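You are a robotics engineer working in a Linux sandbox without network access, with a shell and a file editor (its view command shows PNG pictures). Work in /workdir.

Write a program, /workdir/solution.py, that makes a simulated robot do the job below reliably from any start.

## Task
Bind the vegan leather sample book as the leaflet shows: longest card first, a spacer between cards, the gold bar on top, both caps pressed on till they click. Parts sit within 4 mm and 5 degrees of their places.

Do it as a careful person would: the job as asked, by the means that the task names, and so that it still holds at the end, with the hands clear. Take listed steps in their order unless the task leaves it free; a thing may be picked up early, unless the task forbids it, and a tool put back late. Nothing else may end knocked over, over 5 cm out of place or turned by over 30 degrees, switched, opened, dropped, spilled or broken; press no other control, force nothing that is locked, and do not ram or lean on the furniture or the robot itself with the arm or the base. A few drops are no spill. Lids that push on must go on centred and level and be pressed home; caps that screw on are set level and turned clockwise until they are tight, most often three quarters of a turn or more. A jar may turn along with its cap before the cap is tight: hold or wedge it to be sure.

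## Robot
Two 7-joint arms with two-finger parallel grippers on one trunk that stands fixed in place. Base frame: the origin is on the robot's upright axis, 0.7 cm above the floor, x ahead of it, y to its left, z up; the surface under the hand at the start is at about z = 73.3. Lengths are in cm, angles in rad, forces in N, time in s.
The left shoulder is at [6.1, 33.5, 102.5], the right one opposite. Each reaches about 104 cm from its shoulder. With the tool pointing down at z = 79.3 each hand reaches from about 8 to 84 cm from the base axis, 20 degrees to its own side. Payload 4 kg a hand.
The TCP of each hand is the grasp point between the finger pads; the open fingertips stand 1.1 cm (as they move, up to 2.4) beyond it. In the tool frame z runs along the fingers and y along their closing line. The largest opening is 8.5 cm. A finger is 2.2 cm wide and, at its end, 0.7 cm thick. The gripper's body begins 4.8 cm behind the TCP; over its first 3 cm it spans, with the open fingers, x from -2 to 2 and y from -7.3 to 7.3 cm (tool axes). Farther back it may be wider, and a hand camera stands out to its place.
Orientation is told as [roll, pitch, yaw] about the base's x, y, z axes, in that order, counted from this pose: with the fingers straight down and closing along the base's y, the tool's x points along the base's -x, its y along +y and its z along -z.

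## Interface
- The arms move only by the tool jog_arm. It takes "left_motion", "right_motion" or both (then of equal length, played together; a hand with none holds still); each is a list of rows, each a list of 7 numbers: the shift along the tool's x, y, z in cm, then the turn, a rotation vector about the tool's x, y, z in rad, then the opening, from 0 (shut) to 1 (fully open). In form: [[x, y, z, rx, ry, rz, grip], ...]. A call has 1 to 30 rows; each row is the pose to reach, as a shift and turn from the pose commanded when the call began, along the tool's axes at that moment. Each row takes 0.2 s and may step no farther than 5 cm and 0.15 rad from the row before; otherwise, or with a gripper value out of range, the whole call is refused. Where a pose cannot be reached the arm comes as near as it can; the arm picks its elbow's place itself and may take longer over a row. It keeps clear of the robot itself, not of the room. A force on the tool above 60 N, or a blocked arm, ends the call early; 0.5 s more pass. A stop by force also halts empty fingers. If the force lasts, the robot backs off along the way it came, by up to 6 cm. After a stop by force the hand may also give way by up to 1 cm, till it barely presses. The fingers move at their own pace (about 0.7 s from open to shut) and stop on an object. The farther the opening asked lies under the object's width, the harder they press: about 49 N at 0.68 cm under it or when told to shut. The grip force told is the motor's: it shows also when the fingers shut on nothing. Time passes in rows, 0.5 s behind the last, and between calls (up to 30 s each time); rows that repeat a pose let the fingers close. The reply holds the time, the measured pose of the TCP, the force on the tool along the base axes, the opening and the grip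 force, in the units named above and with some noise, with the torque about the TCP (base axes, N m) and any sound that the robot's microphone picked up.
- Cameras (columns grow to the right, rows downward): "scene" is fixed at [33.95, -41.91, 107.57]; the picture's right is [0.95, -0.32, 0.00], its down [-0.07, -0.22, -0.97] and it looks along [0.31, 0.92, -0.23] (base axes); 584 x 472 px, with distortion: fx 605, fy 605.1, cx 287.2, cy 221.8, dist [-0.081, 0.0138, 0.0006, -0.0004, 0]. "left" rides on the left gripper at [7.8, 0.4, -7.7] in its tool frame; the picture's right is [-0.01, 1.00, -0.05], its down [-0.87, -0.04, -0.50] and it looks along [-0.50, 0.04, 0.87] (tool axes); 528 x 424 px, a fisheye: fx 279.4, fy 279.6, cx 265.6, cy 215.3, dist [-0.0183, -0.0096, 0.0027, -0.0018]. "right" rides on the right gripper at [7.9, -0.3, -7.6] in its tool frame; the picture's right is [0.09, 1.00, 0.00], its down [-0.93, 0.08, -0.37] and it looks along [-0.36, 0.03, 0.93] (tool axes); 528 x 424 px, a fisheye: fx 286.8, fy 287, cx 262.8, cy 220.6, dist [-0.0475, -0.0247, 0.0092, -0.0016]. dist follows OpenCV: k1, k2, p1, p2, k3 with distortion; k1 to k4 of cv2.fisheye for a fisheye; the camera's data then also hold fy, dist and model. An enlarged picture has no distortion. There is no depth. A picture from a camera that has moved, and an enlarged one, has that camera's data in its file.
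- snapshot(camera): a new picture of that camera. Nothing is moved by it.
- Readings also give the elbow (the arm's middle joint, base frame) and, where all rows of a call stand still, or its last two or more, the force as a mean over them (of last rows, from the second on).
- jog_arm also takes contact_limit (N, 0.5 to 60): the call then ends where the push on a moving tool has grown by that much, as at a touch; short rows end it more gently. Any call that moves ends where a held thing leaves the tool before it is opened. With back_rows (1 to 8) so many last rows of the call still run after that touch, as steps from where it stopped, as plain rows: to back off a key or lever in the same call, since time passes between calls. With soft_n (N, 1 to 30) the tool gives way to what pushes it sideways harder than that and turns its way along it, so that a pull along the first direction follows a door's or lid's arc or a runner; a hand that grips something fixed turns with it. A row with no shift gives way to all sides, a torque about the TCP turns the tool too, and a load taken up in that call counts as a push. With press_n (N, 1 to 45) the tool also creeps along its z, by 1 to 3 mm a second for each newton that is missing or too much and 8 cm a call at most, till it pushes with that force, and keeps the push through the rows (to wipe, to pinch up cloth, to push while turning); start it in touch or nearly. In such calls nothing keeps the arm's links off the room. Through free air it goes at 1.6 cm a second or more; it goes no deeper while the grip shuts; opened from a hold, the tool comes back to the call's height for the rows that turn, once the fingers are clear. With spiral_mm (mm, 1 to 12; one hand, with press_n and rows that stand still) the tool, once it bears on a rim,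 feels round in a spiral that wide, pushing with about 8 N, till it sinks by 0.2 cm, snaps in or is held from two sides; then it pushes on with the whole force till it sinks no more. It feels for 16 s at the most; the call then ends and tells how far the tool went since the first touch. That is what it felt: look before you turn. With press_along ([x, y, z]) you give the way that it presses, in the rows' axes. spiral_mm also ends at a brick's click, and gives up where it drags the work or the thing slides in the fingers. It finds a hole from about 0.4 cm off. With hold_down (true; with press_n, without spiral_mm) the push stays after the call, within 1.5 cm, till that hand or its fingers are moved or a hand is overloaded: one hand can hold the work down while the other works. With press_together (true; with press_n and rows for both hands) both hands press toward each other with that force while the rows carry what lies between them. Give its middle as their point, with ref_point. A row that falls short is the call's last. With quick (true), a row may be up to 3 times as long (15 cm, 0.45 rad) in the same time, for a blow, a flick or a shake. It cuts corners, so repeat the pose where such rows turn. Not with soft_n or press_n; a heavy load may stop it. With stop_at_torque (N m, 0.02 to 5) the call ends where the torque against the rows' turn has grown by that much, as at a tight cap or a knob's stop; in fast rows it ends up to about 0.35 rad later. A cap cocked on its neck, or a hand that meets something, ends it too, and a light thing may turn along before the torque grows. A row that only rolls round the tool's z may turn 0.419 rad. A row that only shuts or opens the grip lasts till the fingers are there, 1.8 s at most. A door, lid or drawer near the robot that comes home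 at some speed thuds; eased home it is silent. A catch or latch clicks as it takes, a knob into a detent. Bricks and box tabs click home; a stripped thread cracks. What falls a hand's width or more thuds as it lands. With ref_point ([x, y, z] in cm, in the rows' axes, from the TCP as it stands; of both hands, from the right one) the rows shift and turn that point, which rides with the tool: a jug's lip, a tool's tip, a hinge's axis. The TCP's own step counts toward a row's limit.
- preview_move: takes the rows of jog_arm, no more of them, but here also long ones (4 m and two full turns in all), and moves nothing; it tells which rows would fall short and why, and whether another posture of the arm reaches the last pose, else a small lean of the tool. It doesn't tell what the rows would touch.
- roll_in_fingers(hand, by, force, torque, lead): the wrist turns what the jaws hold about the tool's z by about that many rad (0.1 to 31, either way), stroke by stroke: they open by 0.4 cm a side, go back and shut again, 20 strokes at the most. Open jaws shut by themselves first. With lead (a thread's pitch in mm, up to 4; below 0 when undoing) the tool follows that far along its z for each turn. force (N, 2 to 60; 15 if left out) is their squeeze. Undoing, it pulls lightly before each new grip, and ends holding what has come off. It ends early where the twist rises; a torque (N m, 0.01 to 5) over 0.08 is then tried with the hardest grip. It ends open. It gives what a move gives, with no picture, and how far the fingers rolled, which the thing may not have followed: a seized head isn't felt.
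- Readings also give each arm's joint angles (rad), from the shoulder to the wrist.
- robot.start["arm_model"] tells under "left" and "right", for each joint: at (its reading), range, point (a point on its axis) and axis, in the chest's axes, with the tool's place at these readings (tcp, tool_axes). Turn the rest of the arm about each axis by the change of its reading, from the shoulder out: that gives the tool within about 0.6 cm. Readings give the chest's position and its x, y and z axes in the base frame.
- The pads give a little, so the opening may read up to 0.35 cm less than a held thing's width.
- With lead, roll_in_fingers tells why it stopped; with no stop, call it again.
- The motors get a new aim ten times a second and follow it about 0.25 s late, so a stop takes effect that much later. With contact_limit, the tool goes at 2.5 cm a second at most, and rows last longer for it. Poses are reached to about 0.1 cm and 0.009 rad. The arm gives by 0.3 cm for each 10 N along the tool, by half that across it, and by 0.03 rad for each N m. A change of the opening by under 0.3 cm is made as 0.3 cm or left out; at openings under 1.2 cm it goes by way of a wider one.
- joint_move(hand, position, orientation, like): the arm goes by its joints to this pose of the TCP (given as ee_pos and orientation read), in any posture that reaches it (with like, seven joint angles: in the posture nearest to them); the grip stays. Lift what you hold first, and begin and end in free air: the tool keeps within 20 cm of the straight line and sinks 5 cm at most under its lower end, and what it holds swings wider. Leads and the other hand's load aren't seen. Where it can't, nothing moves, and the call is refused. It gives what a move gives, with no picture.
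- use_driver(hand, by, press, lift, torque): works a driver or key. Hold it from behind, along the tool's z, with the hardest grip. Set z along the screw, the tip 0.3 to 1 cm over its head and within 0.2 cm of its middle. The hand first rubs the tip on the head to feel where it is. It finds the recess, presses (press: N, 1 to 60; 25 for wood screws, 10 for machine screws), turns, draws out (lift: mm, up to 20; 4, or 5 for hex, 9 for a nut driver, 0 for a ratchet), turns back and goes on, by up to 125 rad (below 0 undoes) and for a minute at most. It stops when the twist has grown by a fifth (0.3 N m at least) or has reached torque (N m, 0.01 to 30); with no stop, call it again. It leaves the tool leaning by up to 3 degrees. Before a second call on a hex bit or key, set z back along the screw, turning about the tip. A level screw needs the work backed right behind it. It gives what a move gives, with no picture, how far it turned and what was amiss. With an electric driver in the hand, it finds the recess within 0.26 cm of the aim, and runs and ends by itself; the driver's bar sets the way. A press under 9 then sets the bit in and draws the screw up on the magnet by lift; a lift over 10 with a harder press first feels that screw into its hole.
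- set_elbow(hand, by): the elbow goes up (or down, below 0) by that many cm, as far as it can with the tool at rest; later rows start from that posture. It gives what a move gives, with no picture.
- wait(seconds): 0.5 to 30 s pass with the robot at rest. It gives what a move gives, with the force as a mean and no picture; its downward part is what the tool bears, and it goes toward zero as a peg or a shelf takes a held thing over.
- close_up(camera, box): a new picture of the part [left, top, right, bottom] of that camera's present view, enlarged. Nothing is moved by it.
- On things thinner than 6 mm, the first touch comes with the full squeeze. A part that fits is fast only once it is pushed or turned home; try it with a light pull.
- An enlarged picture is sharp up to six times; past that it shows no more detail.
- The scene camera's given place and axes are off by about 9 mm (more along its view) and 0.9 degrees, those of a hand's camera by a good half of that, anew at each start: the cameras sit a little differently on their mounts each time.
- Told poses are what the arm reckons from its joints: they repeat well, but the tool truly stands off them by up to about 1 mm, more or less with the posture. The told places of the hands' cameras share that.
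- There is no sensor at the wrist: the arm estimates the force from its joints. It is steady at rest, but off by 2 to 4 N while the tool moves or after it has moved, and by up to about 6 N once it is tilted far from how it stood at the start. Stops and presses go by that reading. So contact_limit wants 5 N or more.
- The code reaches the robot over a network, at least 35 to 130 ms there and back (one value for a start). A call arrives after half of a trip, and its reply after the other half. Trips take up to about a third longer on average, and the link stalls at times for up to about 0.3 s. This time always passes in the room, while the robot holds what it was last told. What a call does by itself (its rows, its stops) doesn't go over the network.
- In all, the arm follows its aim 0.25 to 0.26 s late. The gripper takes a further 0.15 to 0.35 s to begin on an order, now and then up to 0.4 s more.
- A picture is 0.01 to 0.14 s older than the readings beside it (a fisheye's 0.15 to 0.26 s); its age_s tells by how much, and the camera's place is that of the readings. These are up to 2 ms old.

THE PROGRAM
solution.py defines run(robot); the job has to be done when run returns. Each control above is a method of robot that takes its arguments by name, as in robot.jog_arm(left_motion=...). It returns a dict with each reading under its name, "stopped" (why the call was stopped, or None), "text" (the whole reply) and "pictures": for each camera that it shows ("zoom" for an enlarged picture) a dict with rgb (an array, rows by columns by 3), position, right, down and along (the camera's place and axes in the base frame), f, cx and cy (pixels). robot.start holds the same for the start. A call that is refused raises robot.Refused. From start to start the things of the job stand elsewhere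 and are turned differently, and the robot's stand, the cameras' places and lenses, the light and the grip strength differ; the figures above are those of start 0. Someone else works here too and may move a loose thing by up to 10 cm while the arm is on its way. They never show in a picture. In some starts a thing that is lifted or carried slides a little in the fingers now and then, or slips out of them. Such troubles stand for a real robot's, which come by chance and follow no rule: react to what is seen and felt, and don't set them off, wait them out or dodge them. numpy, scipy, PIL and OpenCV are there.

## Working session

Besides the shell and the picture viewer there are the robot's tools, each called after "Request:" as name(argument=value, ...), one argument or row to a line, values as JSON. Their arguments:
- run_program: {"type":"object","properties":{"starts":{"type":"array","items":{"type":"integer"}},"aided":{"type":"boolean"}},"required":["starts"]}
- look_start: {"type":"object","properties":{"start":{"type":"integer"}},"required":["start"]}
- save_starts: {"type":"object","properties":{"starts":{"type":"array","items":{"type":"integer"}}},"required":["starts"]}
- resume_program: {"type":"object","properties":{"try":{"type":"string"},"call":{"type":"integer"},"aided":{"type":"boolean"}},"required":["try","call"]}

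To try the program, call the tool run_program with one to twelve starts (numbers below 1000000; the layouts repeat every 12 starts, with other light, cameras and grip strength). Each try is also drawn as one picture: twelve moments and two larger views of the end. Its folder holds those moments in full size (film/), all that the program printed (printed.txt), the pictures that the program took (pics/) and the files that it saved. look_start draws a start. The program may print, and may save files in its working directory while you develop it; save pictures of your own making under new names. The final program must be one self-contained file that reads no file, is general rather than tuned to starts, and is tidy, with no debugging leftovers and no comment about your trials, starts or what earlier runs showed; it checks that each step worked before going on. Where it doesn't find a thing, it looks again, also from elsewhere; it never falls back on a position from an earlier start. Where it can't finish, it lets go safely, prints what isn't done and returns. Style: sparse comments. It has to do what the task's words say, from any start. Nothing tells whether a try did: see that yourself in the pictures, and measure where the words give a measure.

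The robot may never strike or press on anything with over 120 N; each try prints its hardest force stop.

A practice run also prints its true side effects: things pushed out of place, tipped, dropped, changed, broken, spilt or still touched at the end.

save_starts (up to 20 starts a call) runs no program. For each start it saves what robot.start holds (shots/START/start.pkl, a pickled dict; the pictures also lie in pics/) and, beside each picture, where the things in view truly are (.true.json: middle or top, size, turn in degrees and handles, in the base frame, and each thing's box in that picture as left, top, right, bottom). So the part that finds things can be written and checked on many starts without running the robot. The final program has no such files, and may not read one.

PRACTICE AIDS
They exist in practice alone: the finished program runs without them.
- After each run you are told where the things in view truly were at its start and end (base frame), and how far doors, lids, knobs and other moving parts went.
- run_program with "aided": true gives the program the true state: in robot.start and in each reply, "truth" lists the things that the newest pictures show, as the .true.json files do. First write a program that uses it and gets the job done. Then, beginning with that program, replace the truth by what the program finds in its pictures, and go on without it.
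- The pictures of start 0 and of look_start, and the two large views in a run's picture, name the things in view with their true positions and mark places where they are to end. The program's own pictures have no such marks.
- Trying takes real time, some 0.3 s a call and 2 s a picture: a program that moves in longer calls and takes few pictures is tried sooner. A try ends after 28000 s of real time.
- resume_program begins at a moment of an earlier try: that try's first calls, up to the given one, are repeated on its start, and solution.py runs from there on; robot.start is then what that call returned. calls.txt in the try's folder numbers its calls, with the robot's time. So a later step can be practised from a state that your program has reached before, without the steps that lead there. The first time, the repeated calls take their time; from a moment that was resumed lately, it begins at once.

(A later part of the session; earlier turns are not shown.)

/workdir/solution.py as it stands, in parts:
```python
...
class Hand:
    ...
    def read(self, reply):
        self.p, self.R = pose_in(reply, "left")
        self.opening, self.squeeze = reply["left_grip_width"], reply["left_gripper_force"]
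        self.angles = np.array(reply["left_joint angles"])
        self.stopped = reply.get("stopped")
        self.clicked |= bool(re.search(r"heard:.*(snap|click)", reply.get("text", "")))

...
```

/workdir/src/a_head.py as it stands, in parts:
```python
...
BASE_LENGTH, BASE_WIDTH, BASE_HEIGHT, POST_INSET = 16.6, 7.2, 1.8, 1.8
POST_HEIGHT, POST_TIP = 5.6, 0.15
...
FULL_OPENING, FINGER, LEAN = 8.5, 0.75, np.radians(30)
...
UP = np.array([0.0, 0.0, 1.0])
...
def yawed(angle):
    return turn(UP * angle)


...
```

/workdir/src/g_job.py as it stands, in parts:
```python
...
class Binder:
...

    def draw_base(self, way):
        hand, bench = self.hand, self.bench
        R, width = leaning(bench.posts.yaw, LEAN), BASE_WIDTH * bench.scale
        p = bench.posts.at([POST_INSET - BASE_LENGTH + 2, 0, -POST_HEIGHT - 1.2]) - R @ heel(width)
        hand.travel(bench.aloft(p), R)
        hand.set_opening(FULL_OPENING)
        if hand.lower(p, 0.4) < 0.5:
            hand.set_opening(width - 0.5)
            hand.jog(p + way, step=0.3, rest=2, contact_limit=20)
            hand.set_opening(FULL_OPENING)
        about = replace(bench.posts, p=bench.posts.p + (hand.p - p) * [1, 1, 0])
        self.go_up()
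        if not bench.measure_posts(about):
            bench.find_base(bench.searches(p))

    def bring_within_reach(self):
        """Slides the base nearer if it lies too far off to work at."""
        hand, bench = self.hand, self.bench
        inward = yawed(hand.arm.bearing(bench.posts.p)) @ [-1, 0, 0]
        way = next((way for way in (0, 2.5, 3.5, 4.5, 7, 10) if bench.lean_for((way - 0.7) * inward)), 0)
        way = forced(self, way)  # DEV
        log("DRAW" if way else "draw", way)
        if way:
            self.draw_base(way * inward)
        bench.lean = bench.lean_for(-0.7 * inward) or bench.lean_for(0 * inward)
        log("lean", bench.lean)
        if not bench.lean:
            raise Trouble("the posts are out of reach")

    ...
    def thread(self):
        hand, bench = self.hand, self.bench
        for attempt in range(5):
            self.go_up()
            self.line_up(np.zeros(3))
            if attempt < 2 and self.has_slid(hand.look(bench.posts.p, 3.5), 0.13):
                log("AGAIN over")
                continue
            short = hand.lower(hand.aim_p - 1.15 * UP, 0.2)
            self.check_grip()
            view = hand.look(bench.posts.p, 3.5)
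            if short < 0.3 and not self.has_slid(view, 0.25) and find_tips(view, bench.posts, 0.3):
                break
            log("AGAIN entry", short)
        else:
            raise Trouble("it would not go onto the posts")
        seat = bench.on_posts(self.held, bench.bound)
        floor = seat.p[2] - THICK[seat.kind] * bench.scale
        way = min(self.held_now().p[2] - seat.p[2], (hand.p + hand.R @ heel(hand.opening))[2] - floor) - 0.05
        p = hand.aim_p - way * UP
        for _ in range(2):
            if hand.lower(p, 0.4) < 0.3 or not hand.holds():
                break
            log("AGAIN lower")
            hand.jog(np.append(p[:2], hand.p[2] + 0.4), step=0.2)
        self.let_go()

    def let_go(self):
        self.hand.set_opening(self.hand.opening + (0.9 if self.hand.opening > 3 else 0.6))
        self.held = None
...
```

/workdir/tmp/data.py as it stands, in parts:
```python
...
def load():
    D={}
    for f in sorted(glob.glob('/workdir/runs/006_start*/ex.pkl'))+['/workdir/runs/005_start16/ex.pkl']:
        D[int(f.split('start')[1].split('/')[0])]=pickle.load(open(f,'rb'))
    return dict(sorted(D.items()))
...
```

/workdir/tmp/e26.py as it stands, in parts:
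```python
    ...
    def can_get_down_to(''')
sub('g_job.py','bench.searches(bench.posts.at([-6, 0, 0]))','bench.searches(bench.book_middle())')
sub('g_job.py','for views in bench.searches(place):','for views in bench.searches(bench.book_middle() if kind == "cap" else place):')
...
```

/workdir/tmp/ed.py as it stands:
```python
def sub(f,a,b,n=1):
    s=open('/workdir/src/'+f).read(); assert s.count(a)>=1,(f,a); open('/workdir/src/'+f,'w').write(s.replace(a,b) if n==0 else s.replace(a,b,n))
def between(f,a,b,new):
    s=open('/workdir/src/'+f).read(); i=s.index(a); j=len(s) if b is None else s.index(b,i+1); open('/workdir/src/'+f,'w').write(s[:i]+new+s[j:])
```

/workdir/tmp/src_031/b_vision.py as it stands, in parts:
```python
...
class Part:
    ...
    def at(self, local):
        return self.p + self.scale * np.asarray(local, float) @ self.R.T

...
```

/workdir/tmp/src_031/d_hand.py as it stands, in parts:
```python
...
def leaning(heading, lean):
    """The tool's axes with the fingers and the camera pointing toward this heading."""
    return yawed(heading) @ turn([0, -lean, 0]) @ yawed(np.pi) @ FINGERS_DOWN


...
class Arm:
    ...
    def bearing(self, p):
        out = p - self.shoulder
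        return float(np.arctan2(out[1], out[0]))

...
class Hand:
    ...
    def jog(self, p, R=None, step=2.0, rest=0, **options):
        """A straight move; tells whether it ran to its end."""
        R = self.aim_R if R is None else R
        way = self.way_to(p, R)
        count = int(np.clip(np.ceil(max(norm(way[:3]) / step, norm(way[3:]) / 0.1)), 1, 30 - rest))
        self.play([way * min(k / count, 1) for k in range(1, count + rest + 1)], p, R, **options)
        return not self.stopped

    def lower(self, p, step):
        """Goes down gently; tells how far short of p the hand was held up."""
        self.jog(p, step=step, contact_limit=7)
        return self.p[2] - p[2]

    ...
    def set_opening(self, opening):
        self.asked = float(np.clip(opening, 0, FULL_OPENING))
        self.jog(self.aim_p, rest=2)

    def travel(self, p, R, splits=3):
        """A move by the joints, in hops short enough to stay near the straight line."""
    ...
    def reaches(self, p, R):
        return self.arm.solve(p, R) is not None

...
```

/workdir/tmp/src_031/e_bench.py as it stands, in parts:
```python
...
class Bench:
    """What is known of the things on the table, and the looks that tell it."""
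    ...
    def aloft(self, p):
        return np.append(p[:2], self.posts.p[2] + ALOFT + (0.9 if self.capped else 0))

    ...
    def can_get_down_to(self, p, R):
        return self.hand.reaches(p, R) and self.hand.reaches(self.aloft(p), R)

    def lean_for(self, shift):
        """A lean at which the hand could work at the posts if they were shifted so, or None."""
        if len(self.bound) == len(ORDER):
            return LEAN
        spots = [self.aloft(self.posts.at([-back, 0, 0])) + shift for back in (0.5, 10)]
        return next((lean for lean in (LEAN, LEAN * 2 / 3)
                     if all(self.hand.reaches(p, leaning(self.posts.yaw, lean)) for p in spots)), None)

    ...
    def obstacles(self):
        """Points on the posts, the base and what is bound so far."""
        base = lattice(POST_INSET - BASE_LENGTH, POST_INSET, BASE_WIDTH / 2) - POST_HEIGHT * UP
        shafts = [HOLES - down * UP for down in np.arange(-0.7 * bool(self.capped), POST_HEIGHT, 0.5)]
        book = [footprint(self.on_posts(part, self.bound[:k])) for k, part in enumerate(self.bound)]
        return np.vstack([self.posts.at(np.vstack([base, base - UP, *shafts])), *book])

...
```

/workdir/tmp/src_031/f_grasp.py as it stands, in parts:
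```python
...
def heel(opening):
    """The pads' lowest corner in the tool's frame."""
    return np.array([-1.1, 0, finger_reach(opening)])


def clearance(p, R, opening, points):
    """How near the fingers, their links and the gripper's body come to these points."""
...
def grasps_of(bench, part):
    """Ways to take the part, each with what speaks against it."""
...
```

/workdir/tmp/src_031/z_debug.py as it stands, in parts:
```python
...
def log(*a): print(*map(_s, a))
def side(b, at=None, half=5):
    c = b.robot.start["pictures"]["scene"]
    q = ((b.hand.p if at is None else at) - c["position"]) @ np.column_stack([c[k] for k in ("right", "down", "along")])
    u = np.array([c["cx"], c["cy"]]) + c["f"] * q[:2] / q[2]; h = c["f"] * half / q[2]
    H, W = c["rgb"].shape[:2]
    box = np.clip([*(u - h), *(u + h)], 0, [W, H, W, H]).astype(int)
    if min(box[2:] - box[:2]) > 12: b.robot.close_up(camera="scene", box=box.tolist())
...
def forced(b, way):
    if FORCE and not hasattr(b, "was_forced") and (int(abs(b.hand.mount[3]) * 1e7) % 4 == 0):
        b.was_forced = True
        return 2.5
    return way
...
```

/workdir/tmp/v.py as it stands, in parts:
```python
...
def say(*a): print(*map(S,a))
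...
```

Request:
save_starts(
  starts=[257,258,259,260,261,262,263,264,265,266,267,268,269,270,271,272,273,274,275,276],
)

```text
shots/257: start.pkl, pics/000_scene.true.json, pics/000_right.true.json, pics/000_left.true.json
shots/258: start.pkl, pics/000_scene.true.json, pics/000_right.true.json, pics/000_left.true.json
shots/259: start.pkl, pics/000_scene.true.json, pics/000_right.true.json, pics/000_left.true.json
shots/260: start.pkl, pics/000_scene.true.json, pics/000_right.true.json, pics/000_left.true.json
shots/261: start.pkl, pics/000_scene.true.json, pics/000_right.true.json, pics/000_left.true.json
shots/262: start.pkl, pics/000_scene.true.json, pics/000_right.true.json, pics/000_left.true.json
shots/263: start.pkl, pics/000_scene.true.json, pics/000_right.true.json, pics/000_left.true.json
shots/264: start.pkl, pics/000_scene.true.json, pics/000_right.true.json, pics/000_left.true.json
shots/265: start.pkl, pics/000_scene.true.json, pics/000_right.true.json, pics/000_left.true.json
shots/266: start.pkl, pics/000_scene.true.json, pics/000_right.true.json, pics/000_left.true.json
shots/267: start.pkl, pics/000_scene.true.json, pics/000_right.true.json, pics/000_left.true.json
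shots/268: start.pkl, pics/000_scene.true.json, pics/000_right.true.json, pics/000_left.true.json
shots/269: start.pkl, pics/000_scene.true.json, pics/000_right.true.json, pics/000_left.true.json
shots/270: start.pkl, pics/000_scene.true.json, pics/000_right.true.json, pics/000_left.true.json
shots/271: start.pkl, pics/000_scene.true.json, pics/000_right.true.json, pics/000_left.true.json
shots/272: start.pkl, pics/000_scene.true.json, pics/000_right.true.json, pics/000_left.true.json
shots/273: start.pkl, pics/000_scene.true.json, pics/000_right.true.json, pics/000_left.true.json
shots/274: start.pkl, pics/000_scene.true.json, pics/000_right.true.json, pics/000_left.true.json
shots/275: start.pkl, pics/000_scene.true.json, pics/000_right.true.json, pics/000_left.true.json
shots/276: start.pkl, pics/000_scene.true.json, pics/000_right.true.json, pics/000_left.true.json
```

Request:
save_starts(
  starts=[277,278,279,280,281,282,283,284,285,286,287,288,289,290,291,292,293,294,295,296],
)

```text
shots/277: start.pkl, pics/000_scene.true.json, pics/000_right.true.json, pics/000_left.true.json
shots/278: start.pkl, pics/000_scene.true.json, pics/000_right.true.json, pics/000_left.true.json
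shots/279: start.pkl, pics/000_scene.true.json, pics/000_right.true.json, pics/000_left.true.json
shots/280: start.pkl, pics/000_scene.true.json, pics/000_right.true.json, pics/000_left.true.json
shots/281: start.pkl, pics/000_scene.true.json, pics/000_right.true.json, pics/000_left.true.json
shots/282: start.pkl, pics/000_scene.true.json, pics/000_right.true.json, pics/000_left.true.json
shots/283: start.pkl, pics/000_scene.true.json, pics/000_right.true.json, pics/000_left.true.json
shots/284: start.pkl, pics/000_scene.true.json, pics/000_right.true.json, pics/000_left.true.json
shots/285: start.pkl, pics/000_scene.true.json, pics/000_right.true.json, pics/000_left.true.json
shots/286: start.pkl, pics/000_scene.true.json, pics/000_right.true.json, pics/000_left.true.json
shots/287: start.pkl, pics/000_scene.true.json, pics/000_right.true.json, pics/000_left.true.json
shots/288: start.pkl, pics/000_scene.true.json, pics/000_right.true.json, pics/000_left.true.json
shots/289: start.pkl, pics/000_scene.true.json, pics/000_right.true.json, pics/000_left.true.json
shots/290: start.pkl, pics/000_scene.true.json, pics/000_right.true.json, pics/000_left.true.json
shots/291: start.pkl, pics/000_scene.true.json, pics/000_right.true.json, pics/000_left.true.json
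shots/292: start.pkl, pics/000_scene.true.json, pics/000_right.true.json, pics/000_left.true.json
shots/293: start.pkl, pics/000_scene.true.json, pics/000_right.true.json, pics/000_left.true.json
shots/294: start.pkl, pics/000_scene.true.json, pics/000_right.true.json, pics/000_left.true.json
shots/295: start.pkl, pics/000_scene.true.json, pics/000_right.true.json, pics/000_left.true.json
shots/296: start.pkl, pics/000_scene.true.json, pics/000_right.true.json, pics/000_left.true.json
```

```bash
cd /workdir && python3 -c "
import json
d=json.load(open('shots/139/pics/000_scene.true.json'))
print(type(d)); 
for t in (d if isinstance(d,list) else d.get('things',d)): print(str(t)[:170])
"
```

```text
<class 'dict'>
{'name': 'sample book base', 'centre': [76.4, 45.9, 77.4], 'size': [7.0, 16.1, 7.2], 'yaw': -165.0, 'tilt': 0, 'foot_top_z': [73.8, 81.0], 'box': [363, 261, 448, 319]}
{'name': 'cork sample card', 'centre': [68.5, 75.3, 75.7], 'size': [5.4, 14.7, 0.5], 'yaw': -81.0, 'tilt': 0, 'foot_top_z': [75.5, 76.0], 'box': [287, 210, 361, 229]}
{'name': 'spacer strip', 'centre': [49.4, 53.2, 75.5], 'size': [5.4, 1.9, 0.3], 'yaw': -155.0, 'tilt': 0, 'foot_top_z': [75.4, 75.7], 'box': [229, 269, 260, 282]}
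{'name': 'vinyl sample card', 'centre': [65.5, 31.1, 75.7], 'size': [5.4, 13.5, 0.5], 'yaw': -85.0, 'tilt': 0, 'foot_top_z': [75.5, 76.0], 'box': [318, 322, 416, 356]}
{'name': 'spacer strip', 'centre': [50.4, 47.7, 75.5], 'size': [5.4, 1.9, 0.3], 'yaw': -168.0, 'tilt': 0, 'foot_top_z': [75.4, 75.7], 'box': [237, 284, 270, 296]}
{'name': 'pineapple sample card', 'centre': [66.9, 22.0, 75.7], 'size': [5.4, 12.2, 0.5], 'yaw': -85.0, 'tilt': 0, 'foot_top_z': [75.5, 76.0], 'box': [345, 356, 444, 396]
{'name': 'spacer strip', 'centre': [51.2, 43.6, 75.5], 'size': [5.4, 1.9, 0.3], 'yaw': 19.0, 'tilt': 0, 'foot_top_z': [75.4, 75.7], 'box': [244, 295, 278, 310]}
{'name': 'grape sample card', 'centre': [71.9, 66.6, 75.7], 'size': [5.4, 10.9, 0.5], 'yaw': -81.0, 'tilt': 0, 'foot_top_z': [75.5, 76.0], 'box': [319, 226, 380, 245]}
{'name': 'spacer strip', 'centre': [52.6, 38.6, 75.5], 'size': [5.4, 1.9, 0.3], 'yaw': -11.0, 'tilt': 0, 'foot_top_z': [75.4, 75.7], 'box': [256, 314, 292, 323]}
{'name': 'cactus sample card', 'centre': [49.2, 29.7, 75.7], 'size': [5.4, 9.7, 0.5], 'yaw': -85.0, 'tilt': 0, 'foot_top_z': [75.5, 76.0], 'box': [222, 338, 296, 371]}
{'name': 'spacer strip', 'centre': [57.0, 55.0, 75.5], 'size': [5.4, 1.9, 0.3], 'yaw': 178.0, 'tilt': 0, 'foot_top_z': [75.4, 75.7], 'box': [270, 263, 301, 272]}
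{'name': 'mushroom sample card', 'centre': [53.7, 73.0, 75.7], 'size': [5.4, 8.4, 0.5], 'yaw': -81.0, 'tilt': 0, 'foot_top_z': [75.5, 76.0], 'box': [234, 220, 280, 236]}
{'name': 'spacer strip', 'centre': [57.8, 50.1, 75.5], 'size': [5.4, 1.9, 0.3], 'yaw': -176.0, 'tilt': 0, 'foot_top_z': [75.4, 75.7], 'box': [278, 275, 311, 285]}
{'name': 'algae sample card', 'centre': [51.3, 20.7, 75.7], 'size': [5.4, 7.2, 0.5], 'yaw': -85.0, 'tilt': 0, 'foot_top_z': [75.5, 76.0], 'box': [251, 376, 314, 412]}
{'name': 'spacer strip', 'centre': [58.8, 45.0, 75.5], 'size': [5.4, 1.9, 0.3], 'yaw': 13.0, 'tilt': 0, 'foot_top_z': [75.4, 75.7], 'box': [288, 289, 322, 301]}
{'name': 'apple sample card', 'centre': [56.4, 64.2, 75.7], 'size': [5.4, 5.9, 0.5], 'yaw': -81.0, 'tilt': 0, 'foot_top_z': [75.5, 76.0], 'box': [257, 237, 294, 254]}
```

```bash
cd /workdir && cat > tmp/poses.py <<'EOF'
import json,glob,numpy as np,sys
rows=[]
for d in sorted(glob.glob('/workdir/shots/*'),key=lambda d:int(d.split('/')[-1])):
    n=int(d.split('/')[-1]); T={}
    for cam in ('left','right','scene'):
        for t in json.load(open(d+'/pics/000_%s.true.json'%cam))['things']: T[t['name'].split()[0]]=t
    f=lambda k:(*T[k]['centre'][:2],(T[k]['yaw']+90+180)%360-180)
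    rows.append((n,*f('sample'),*f('cork'),*f('vinyl'),*f('spacer')[:2]))
R=np.array(rows); np.set_printoptions(suppress=True,linewidth=200,precision=1)
print(len(R)); print('min',R.min(0)); print('max',R.max(0))
print('base yaw',np.sort(R[:,3]).astype(int))
print('cork yaw',np.sort(R[:,6]).astype(int))
print('vinyl yaw',np.sort(R[:,9]).astype(int))
print(R[(abs(R[:,3])>28)|(abs(R[:,6])>28)|(abs(R[:,9])>28)])
EOF
python3 tmp/poses.py
```

```text
120
min [  0.   66.9  35.2 -85.   55.6  61.5 -21.   65.5  20.1 -17.   49.3  33.9]
max [100003.      81.1     55.4     15.      83.8     79.7     20.      76.6     38.4     12.      64.      49.3]
base yaw [-85 -85 -85 -85 -85 -85 -85 -85 -85 -85 -85 -85 -75 -75 -75 -75 -75 -75 -75 -75 -75 -75 -75 -75 -75 -19 -19 -19 -19 -19 -19 -19 -19 -19 -15 -15 -15 -15 -15 -15 -15 -15 -15 -15 -13 -13 -13 -13 -13
 -13 -13 -13 -13 -11 -11 -11 -11 -11 -11 -11 -11 -11   4   4   4   4   4   4   4   4   4   4   4   4   4   4   4   4   4   4   4   4   4   4   4   4   4   4   4   4   4   7   7   7   7   7   7   7
   7   7   7  15  15  15  15  15  15  15  15  15  15  15  15  15  15  15  15  15  15  15]
cork yaw [-21 -21 -21 -21 -21 -21 -21 -21 -21 -21 -21 -11 -11 -11 -11 -11 -11 -11 -11 -11 -11  -6  -6  -6  -6  -6  -6  -6  -6  -6  -3  -3  -3  -3  -3  -3  -3  -3  -3  -3  -3  -3  -3  -3  -3  -3  -3  -3  -3
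  -3  -3  -3  -3  -3  -3  -3  -3  -3  -3  -3  -1  -1  -1  -1  -1  -1  -1  -1  -1   1   1   1   1   1   1   1   1   1   1   4   4   4   4   4   4   4   4   4   4   4   4   4   4   4   4   4   4   9
   9   9   9   9   9   9   9   9   9   9   9   9  20  20  20  20  20  20  20  20  20  20]
vinyl yaw [-17 -17 -17 -17 -17 -17 -17 -17 -17 -17 -17 -13 -13 -13 -13 -13 -13 -13 -13 -13 -13 -10 -10 -10 -10 -10 -10 -10 -10 -10  -4  -4  -4  -4  -4  -4  -4  -4  -4  -3  -3  -3  -3  -3  -3  -3  -3  -3  -3
   3   3   3   3   3   3   3   3   3   5   5   5   5   5   5   5   5   5   5   5   5   5   5   5   5   6   6   6   6   6   6   6   6   6   6   6   6   6   6   6   6   6   6   6   6   6   6   6   6
  10  10  10  10  10  10  10  10  10  10  10  10  12  12  12  12  12  12  12  12  12  12]
[[     7.      76.4     45.9    -75.      68.5     75.3      9.      65.5     31.1      5.      58.8     45. ]
 [     8.      71.4     50.2    -85.      67.      73.2     -3.      69.1     35.5     10.      55.7     47.2]
 [    19.      76.4     45.9    -75.      68.5     75.3      9.      65.5     31.1      5.      58.8     45. ]
 [    20.      71.4     50.2    -85.      67.      73.2     -3.      69.1     35.5     10.      55.7     47.2]
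 [    31.      76.4     45.9    -75.      68.5     75.3      9.      65.5     31.1      5.      58.8     45. ]
 [   139.      76.4     45.9    -75.      68.5     75.3      9.      65.5     31.1      5.      58.8     45. ]
 [   140.      71.4     50.2    -85.      67.      73.2     -3.      69.1     35.5     10.      55.7     47.2]
 [   200.      71.4     50.2    -85.      67.      73.2     -3.      69.1     35.5     10.      55.7     47.2]
 [   211.      76.4     45.9    -75.      68.5     75.3      9.      65.5     31.1      5.      58.8     45. ]
 [   212.      71.4     50.2    -85.      67.      73.2     -3.      69.1     35.5     10.      55.7     47.2]
 [   223.      76.4     45.9    -75.      68.5     75.3      9.      65.5     31.1      5.      58.8     45. ]
 [   224.      71.4     50.2    -85.      67.      73.2     -3.      69.1     35.5     10.      55.7     47.2]
 [   235.      76.4     45.9    -75.      68.5     75.3      9.      65.5     31.1      5.      58.8     45. ]
 [   236.      71.4     50.2    -85.      67.      73.2     -3.      69.1     35.5     10.      55.7     47.2]
 [   247.      76.4     45.9    -75.      68.5     75.3      9.      65.5     31.1      5.      58.8     45. ]
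 [   248.      71.4     50.2    -85.      67.      73.2     -3.      69.1     35.5     10.      55.7     47.2]
 [   259.      76.4     45.9    -75.      68.5     75.3      9.      65.5     31.1      5.      58.8     45. ]
 [   260.      71.4     50.2    -85.      67.      73.2     -3.      69.1     35.5     10.      55.7     47.2]
 [   271.      76.4     45.9    -75.      68.5     75.3      9.      65.5     31.1      5.      58.8     45. ]
 [   272.      71.4     50.2    -85.      67.      73.2     -3.      69.1     35.5     10.      55.7     47.2]
 [   283.      76.4     45.9    -75.      68.5     75.3      9.      65.5     31.1      5.      58.8     45. ]
 [   284.      71.4     50.2    -85.      66.9     73.2     -3.      69.1     35.5     10.      55.7     47.2]
 [   295.      76.4     45.9    -75.      68.5     75.3      9.      65.5     31.1      5.      58.8     45. ]
 [   296.      71.4     50.2    -85.      67.      73.2     -3.      69.1     35.5     10.      55.7     47.2]
 [100003.      76.4     45.9    -75.      68.5     75.3      9.      65.5     31.1      5.      58.8     45. ]]
```

```bash
cd /workdir && cat src/z_debug.py; grep -h '^lean\|^draw\|^DRAW' runs/031_start127/printed.txt runs/031_start128/printed.txt | tr '\n' ' '; grep -l '^DRAW' runs/*/printed.txt | tr '\n' ' '; cat > tmp/reach.py <<'EOF'
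from v import *
import json
def setup(n,shift=(0,0),dyaw=0):
    st=pickle.load(open('/workdir/shots/%d/start.pkl'%n,'rb'))
    class Rb: start=st
    hand=Hand(Rb); b=Bench(hand)
    t=json.load(open('/workdir/shots/%d/pics/000_scene.true.json'%n))['things'][0]
    s=t['size'][1]/BASE_LENGTH; R=yawed(np.radians(t['yaw']+90+dyaw))
    c=np.array([*(np.array(t['centre'][:2])+shift),t['foot_top_z'][1]])
    b.scale=s; b.table_z=t['foot_top_z'][0]; b.tray_z=b.table_z+2*s
    b.posts=Part('posts',c+R[:,0]*s*(BASE_LENGTH/2-POST_INSET),R,s)
    return hand,b
if __name__=='__main__':
  for n,sh in ((139,(0,0)),(140,(0,0)),(140,(3,-.4)),(7,(0,0)),(8,(0,0)),(211,(0,0)),(223,(0,0))):
    hand,b=setup(n,sh)
    inward = yawed(hand.arm.bearing(b.posts.p)) @ [-1, 0, 0]
    say(n,b.posts,hand.arm.shoulder)
    print('  lean_for',[None if (l:=b.lean_for(w*inward)) is None else round(l,2) for w in (-4,-3,-2,-0.7,0,1,2,3)])
    for lean in (LEAN,0.35,0.17,0):
        R=leaning(b.posts.yaw,lean)
        print('  lean %.2f'%lean,[int(hand.reaches(b.aloft(b.posts.at([-k,0,0])),R)) for k in (0.5,3,6,8,10,12,13,15)])
EOF
cd tmp && python3 reach.py
```

```text
# ---- DEV ONLY
import pickle, traceback
np.set_printoptions(suppress=True, precision=3, linewidth=200)
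LAST = 1
SHOTS = []
def _s(a):
    if isinstance(a, Part):
        t = np.degrees(twist(yawed(-a.yaw) @ a.R))
        return "<%s%s %s yaw %.1f tilt %.1f %.1f s%.3f q%.2f>" % (a.kind, a.rank if a.rank >= 0 else "", a.p.round(2), np.degrees(a.yaw), t[0], t[1], a.scale, a.quality)
    return "%.3f" % a if isinstance(a, float) else str(a)
def log(*a): print(*map(_s, a))
def side(b, at=None, half=5):
    c = b.robot.start["pictures"]["scene"]
    q = ((b.hand.p if at is None else at) - c["position"]) @ np.column_stack([c[k] for k in ("right", "down", "along")])
    u = np.array([c["cx"], c["cy"]]) + c["f"] * q[:2] / q[2]; h = c["f"] * half / q[2]
    H, W = c["rgb"].shape[:2]
    box = np.clip([*(u - h), *(u + h)], 0, [W, H, W, H]).astype(int)
    if min(box[2:] - box[:2]) > 12: b.robot.close_up(camera="scene", box=box.tolist())
class Spy:
    def __init__(s, r): s.r, s.n, s.start, s.Refused = r, 0, r.start, r.Refused
    def __getattr__(s, name):
        def call(**k):
            s.n += 1
            try: r = getattr(s.r, name)(**k)
            except s.Refused as e:
                print("  #%d %s REFUSED %s" % (s.n, name, e)); raise
            if name != "close_up":
                odd = [l for l in r["text"].splitlines() if not l.startswith(("left_", "right_", "chest", "clock", "left joints", "right joints"))]
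                print("  #%d %s" % (s.n, name), r["left_ee_pos"], "F", r["left_wrist_force"], "w", r["left_grip_width"], r["left_gripper_force"], "q", np.round(r["left_joint angles"], 1).tolist(), *odd)
            else: print("  #%d pic %s %d" % (s.n, k["camera"], len(SHOTS)), *__import__("re").findall(r"\d+_zoom", r["text"])[:1])
            return r
        return call
_View = View.__init__
def _init(self, picture, p, R, w, mount):
    _View(self, picture, p, R, w, mount)
    SHOTS.append(dict(picture, tp=p, tR=R, w=w, mount=mount))
View.__init__ = _init
STATES = {}
_keep = Binder.keep_trying
def _keep2(b, *a):
    STATES[b.robot.n] = pickle.dumps(dict(step=a, mount=b.hand.mount, asked=b.hand.asked, aim=(b.hand.aim_p, b.hand.aim_R), card=b.card_opening,
        bench={k: ([vars(p) for p in v] if isinstance(v, list) else vars(v) if isinstance(v, Part) else v) for k, v in vars(b.bench).items() if k != "hand"}))
    return (_keep if len(a) == 2 else _retr)(b, *a)
_retr = Binder.retrieve
Binder.retrieve = _keep2
def forced(b, way):
    if FORCE and not hasattr(b, "was_forced") and (int(abs(b.hand.mount[3]) * 1e7) % 4 == 0):
        b.was_forced = True
        return 2.5
    return way
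FORCE = False
DROPS = 0
FIRST = (16, 17)
_line_up = Binder.line_up
def _line_up2(b, spot):
    hand, bench = b.hand, b.bench
    if not hasattr(b, "rng"):
        b.rng = np.random.default_rng(int(abs(hand.mount[3]) * 1e7)); b.first = b.rng.integers(*FIRST); b.done = set()
    n = len(bench.bound)
    if n >= b.first and n not in b.done and (b.done.add(n) or b.rng.random() < DROPS * (2 if b.held.kind == "cap" else 1)):
        f = b.rng.uniform(0.05, 1.3)
        back = max(((hand.lens_p - b.held.p) @ b.held.R)[0] + 3.5, 3.0) * (1 if f < 1.15 else b.rng.random())
        p, R = b.tool_for(bench.posts.at(spot) - back * b.axes_for(b.held.kind)[:, 0]); p = bench.aloft(p)
        p0, R0 = hand.p, hand.R
        at = lambda t: (p0 + t * (p - p0), turn(t * twist(R @ R0.T)) @ R0)
        t = min(f, 1)
        if hand.reaches(*at(t)):
            hand.travel(*at(t))
            asked = hand.asked; hand.asked = hand.opening + 0.5
            hand.jog(at(min(1, t + 5 / norm(p - p0)))[0], step=2.0, rest=2)
            hand.set_opening(asked)
            log("DROP", f)
            b.check_grip()
    return _line_up(b, spot)
Binder.line_up = _line_up2
Binder.keep_trying = _keep2
CAPTEST = 0
def _captest(b):
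    hand, bench = b.hand, b.bench
    rng = np.random.default_rng(int(abs(hand.mount[3]) * 1e7))
    def press_on(hole):
        back = 6
        side(b, None, 4)
        p, R = b.tool_for(bench.posts.at(hole) - back * b.axes_for("cap")[:, 0]); p = bench.aloft(p)
        p0, R0 = hand.p, hand.R
        at = lambda t: (p0 + t * (p - p0), turn(t * twist(R @ R0.T)) @ R0)
        t = rng.uniform(0.0, 0.6)
        hand.travel(*at(t))
        hand.asked = hand.opening + 0.5
        hand.jog(at(t + 2.5 / norm(p - p0))[0], step=1.0, rest=2)
        log("DROP", t)
        b.held = None; hand.set_opening(6.5)
        hand.look(np.append(hand.p[:2], bench.table_z), 12); side(b, np.append(hand.p[:2], bench.table_z), 10)
        bench.parts = [q for q in bench.parts if q.kind != "cap"]
    b.press_on = press_on
    for k in range(CAPTEST):
        log("=====", "cap", k); b.tried = []
        b.keep_trying("cap", -1)
if CAPTEST: Binder.bind = _captest
_run = run
def run(robot):
    try: _run(Spy(robot))
    except Exception: print(traceback.format_exc())
    STATES[-1] = pickle.dumps({k: v for k, v in robot.start.items() if k != "truth"})
    pickle.dump(STATES.pop(-1), open("start.pkl", "wb"))
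    pickle.dump(SHOTS, open("ex.pkl", "wb")); pickle.dump(STATES, open("states.pkl", "wb")); print("cpu", __import__("time").process_time()); print(" " * 3000)
draw 0 lean 0.349 draw 0 lean 0.349 draw 0 lean 0.349 runs/019_start55/printed.txt runs/023_start82/printed.txt runs/023_start83/printed.txt runs/023_start84/printed.txt runs/023_start85/printed.txt runs/023_start86/printed.txt runs/023_start87/printed.txt runs/023_start88/printed.txt runs/023_start89/printed.txt runs/024_start95/printed.txt runs/024_start98/printed.txt 139 <posts [78.03 39.81 81.  ] yaw -75.0 tilt 0.0 0.0 s0.970 q0.00> [  5.943  33.551 102.48 ]
  lean_for [None, None, None, np.float64(0.35), np.float64(0.52), np.float64(0.52), np.float64(0.52), np.float64(0.52)]
  lean 0.52 [1, 1, 1, 1, 1, 1, 0, 0]
  lean 0.35 [1, 1, 1, 1, 1, 1, 1, 1]
  lean 0.17 [1, 1, 1, 1, 1, 1, 1, 1]
  lean 0.00 [1, 1, 1, 1, 1, 1, 1, 1]
140 <posts [71.94 44.   82.1 ] yaw -85.0 tilt 0.0 0.0 s0.958 q0.00> [  5.883  33.508 102.47 ]
  lean_for [None, None, None, np.float64(0.35), np.float64(0.35), np.float64(0.52), np.float64(0.52), np.float64(0.52)]
  lean 0.52 [1, 1, 1, 1, 0, 0, 0, 0]
  lean 0.35 [1, 1, 1, 1, 1, 1, 1, 0]
  lean 0.17 [1, 1, 1, 1, 1, 1, 1, 1]
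  lean 0.00 [1, 1, 1, 1, 1, 1, 1, 1]
140 <posts [74.94 43.6  82.1 ] yaw -85.0 tilt 0.0 0.0 s0.958 q0.00> [  5.883  33.508 102.47 ]
  lean_for [None, None, None, None, None, None, np.float64(0.35), np.float64(0.52)]
  lean 0.52 [1, 0, 0, 0, 0, 0, 0, 0]
  lean 0.35 [1, 1, 0, 0, 0, 0, 0, 0]
  lean 0.17 [1, 1, 1, 1, 1, 0, 0, 0]
  lean 0.00 [1, 1, 1, 1, 1, 1, 1, 1]
7 <posts [78.03 39.81 81.  ] yaw -75.0 tilt 0.0 0.0 s0.970 q0.00> [  6.043  33.541 102.49 ]
  lean_for [None, None, None, np.float64(0.35), np.float64(0.52), np.float64(0.52), np.float64(0.52), np.float64(0.52)]
  lean 0.52 [1, 1, 1, 1, 1, 1, 0, 0]
  lean 0.35 [1, 1, 1, 1, 1, 1, 1, 1]
  lean 0.17 [1, 1, 1, 1, 1, 1, 1, 1]
  lean 0.00 [1, 1, 1, 1, 1, 1, 1, 1]
8 <posts [71.94 44.   82.1 ] yaw -85.0 tilt 0.0 0.0 s0.958 q0.00> [  5.843  33.508 102.48 ]
  lean_for [None, None, None, np.float64(0.35), np.float64(0.35), np.float64(0.52), np.float64(0.52), np.float64(0.52)]
  lean 0.52 [1, 1, 1, 1, 0, 0, 0, 0]
  lean 0.35 [1, 1, 1, 1, 1, 1, 1, 0]
  lean 0.17 [1, 1, 1, 1, 1, 1, 1, 1]
  lean 0.00 [1, 1, 1, 1, 1, 1, 1, 1]
211 <posts [78.03 39.81 81.  ] yaw -75.0 tilt 0.0 0.0 s0.970 q0.00> [  5.953  33.531 102.46 ]
  lean_for [None, None, None, np.float64(0.35), np.float64(0.52), np.float64(0.52), np.float64(0.52), np.float64(0.52)]
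  lean 0.52 [1, 1, 1, 1, 1, 1, 0, 0]
  lean 0.35 [1, 1, 1, 1, 1, 1, 1, 1]
  lean 0.17 [1, 1, 1, 1, 1, 1, 1, 1]
  lean 0.00 [1, 1, 1, 1, 1, 1, 1, 1]
223 <posts [78.03 39.81 81.  ] yaw -75.0 tilt 0.0 0.0 s0.970 q0.00> [  5.933  33.551 102.47 ]
  lean_for [None, None, None, np.float64(0.35), np.float64(0.52), np.float64(0.52), np.float64(0.52), np.float64(0.52)]
  lean 0.52 [1, 1, 1, 1, 1, 1, 0, 0]
  lean 0.35 [1, 1, 1, 1, 1, 1, 1, 1]
  lean 0.17 [1, 1, 1, 1, 1, 1, 1, 1]
  lean 0.00 [1, 1, 1, 1, 1, 1, 1, 1]
```

```bash
cd /workdir/tmp && cat > e.py <<'EOF'
from ed import *
between('g_job.py','    def draw_base(self, way):','        about = replace(bench.posts','''    def draw_base(self, way):
        hand, bench = self.hand, self.bench
        p, R, wide, tight = hold_on_base(bench, way)
        hand.travel(bench.aloft(p), R)
        hand.set_opening(wide)
        if hand.lower(p, 0.4) < 0.5:
            hand.set_opening(tight)
            side(self, None, 10)
            hand.jog(p + way, step=0.3, rest=2, contact_limit=20)
            side(self, None, 10)
            hand.set_opening(wide)
''')
between('g_job.py','        inward = yawed(hand.arm.bearing(bench.posts.p))','        bench.lean = ','''        for _ in range(2):
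            inward = yawed(hand.arm.bearing(bench.posts.p)) @ [-1, 0, 0]
            way = next((way for way in (0, 2.5, 3.5, 4.5, 6, 8, 11) if bench.lean_for((way - 0.7) * inward)), 0)
            way = forced(self, way)  # DEV
            log("DRAW" if way else "draw", way)
            if not way:
                break
            self.draw_base(way * inward)
''')
open('/workdir/src/f_grasp.py','a').write('''

def hold_on_base(bench, way):
    """The tool's pose and its openings for drawing the base: by its free end, or hooked over its far side."""
    posts, width = bench.posts, BASE_WIDTH * bench.scale
    R = leaning(posts.yaw, LEAN)
    p = posts.at([POST_INSET - BASE_LENGTH + 2, 0, -POST_HEIGHT - 1.2]) - R @ heel(width)
    along, across, _ = -way @ posts.R
    if along > abs(across):
        return p, R, FULL_OPENING, width - 0.5
    far = np.sign(across)
    R = leaning(posts.yaw + far * np.pi / 2, LEAN)
    p = posts.at([POST_INSET - BASE_LENGTH / 2 - 0.5, far * (BASE_WIDTH / 2 + 0.7), -POST_HEIGHT - 0.8]) - R @ heel(3)
    return p, R, 3, 3
''')
sub('z_debug.py',' and (int(abs(b.hand.mount[3]) * 1e7) % 4 == 0)','')
EOF
python3 e.py && cat > mc.py <<'EOF'
from reach import *
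from multiprocessing import Pool
def one(a):
    n,r,ang,dy=a
    hand,b=setup(n,(r*np.cos(ang),r*np.sin(ang)),dy)
    place=b.posts.p; out=[]
    nv=sum(any(hand.reaches(b.aloft(place+yawed(hand.arm.bearing(place))@[-k,s,0]),leaning(hand.arm.bearing(place),l)) for l in LEAN*np.array([1,.65,.3,1.5])) for k,s in ((6,-4),(6,4),(12,0)))
    if nv<2: out.append('views')
    inward = yawed(hand.arm.bearing(b.posts.p)) @ [-1, 0, 0]
    way = next((way for way in (0, 2.5, 3.5, 4.5, 6, 8, 11) if b.lean_for((way - 0.7) * inward)), None)
    if way is None: return a,None,out+['noway']
    if way:
        p,R,w,t=hold_on_base(b,way*inward)
        if not b.can_get_down_to(p,R): out.append('hold')
        c=clearance(p,R,w,b.obstacles())
        if c<0.1: out.append('clear%.2f'%c)
        b.posts=replace(b.posts,p=b.posts.p+way*inward)
    b.lean=b.lean_for(-0.7*inward)
    for kind,rank in (('card',0),('card',3),('card',7),('spacer',-1),('cap',-1)):
        part=Part(kind,np.array([55,40,b.tray_z]),np.eye(3),b.scale,rank=rank)
        g=min(grasps_of(b,part),key=lambda o:o[1])[0]
        held=replace(g.part,p=g.R.T@(g.part.p-g.p),R=g.R.T@g.part.R)
        ax=yawed(hand.arm.bearing(b.posts.p)) if kind=='cap' else b.posts.R
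        back = max(((hand.lens_p - held.p) @ held.R)[0] + 3.5, 3.0)
        R=ax@held.R.T
        for name,q in (('back',b.aloft(b.posts.p-back*ax[:,0]-R@held.p)),('over',b.posts.p+.6*UP-R@held.p),('down',b.posts.p-(5.3 if kind!='cap' else 0)*UP-R@held.p)):
            if not hand.reaches(q,R): out.append(f'{kind}{rank}{name}')
    return a,way,out
if __name__=='__main__':
    rng=np.random.default_rng(0)
    A=[(n,r,ang,rng.uniform(-8,8)) for n in range(204,216) for r in (0,3,6,10) for ang in np.radians(np.arange(0,360,60))]
    res=Pool(8).map(one,A)
    for n in range(204,216):
        print(n%12,[w for a,w,o in res if a[0]==n])
        for a,w,o in res:
            if a[0]==n and o: print('    ',a[1],round(np.degrees(a[2])),round(a[3]),w,o)
EOF
time python3 mc.py
```

```text
0 [0, 0, 0, 0, 0, 0, 0, 0, 0, 0, 0, 0, 0, 0, 0, 0, 0, 0, 3.5, 0, 0, 0, 0, 0]
1 [0, 0, 0, 0, 0, 0, 0, 0, 0, 0, 0, 0, 0, 0, 0, 0, 0, 0, 0, 0, 0, 0, 0, 0]
2 [0, 0, 0, 0, 0, 0, 0, 0, 0, 0, 0, 0, 0, 0, 0, 0, 0, 0, 0, 0, 0, 0, 0, 0]
3 [0, 0, 0, 0, 0, 0, 0, 0, 0, 0, 0, 0, 0, 0, 0, 0, 0, 0, 0, 0, 0, 0, 0, 0]
4 [0, 0, 0, 0, 0, 0, 0, 0, 0, 0, 0, 0, 2.5, 0, 0, 0, 0, 0, 4.5, 2.5, 0, 0, 0, 0]
5 [0, 0, 0, 0, 0, 0, 0, 0, 0, 0, 0, 0, 0, 0, 0, 0, 0, 0, 0, 0, 0, 0, 0, 0]
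6 [0, 0, 0, 0, 0, 0, 0, 0, 0, 0, 0, 0, 0, 0, 0, 0, 0, 0, 0, 0, 0, 0, 0, 0]
7 [0, 0, 2.5, 0, 2.5, 2.5, 2.5, 2.5, 0, 0, 0, 0, 4.5, 6, 2.5, 0, 0, 2.5, 11, 8, 0, 0, 0, 2.5]
8 [0, 2.5, 0, 0, 2.5, 0, 2.5, 2.5, 0, 0, 0, 2.5, 6, 4.5, 0, 0, 0, 0, 11, 11, 2.5, 0, 0, 2.5]
9 [0, 0, 0, 0, 0, 0, 0, 0, 0, 0, 0, 0, 0, 0, 0, 0, 0, 0, 0, 0, 0, 0, 0, 0]
10 [0, 0, 0, 0, 0, 0, 0, 0, 0, 0, 0, 0, 0, 0, 0, 0, 0, 0, 0, 0, 0, 0, 0, 0]
11 [0, 0, 0, 0, 0, 0, 0, 0, 0, 0, 0, 0, 0, 0, 0, 0, 0, 0, 0, 0, 0, 0, 0, 0]
real	0m55.703s
user	1m49.271s
sys	0m0.402s
```

```bash
cd /workdir && sed -i 's/^FORCE = False/FORCE = True/; s/        return 2.5$/        return way or 2.5/' src/z_debug.py && ./build.sh && python3 -c "import ast;ast.parse(open('solution.py').read())" && grep -n '^FORCE\|^DROPS\|^CAPTEST' solution.py
```

```text
1723:FORCE = True
1724:DROPS = 0
1749:CAPTEST = 0
```

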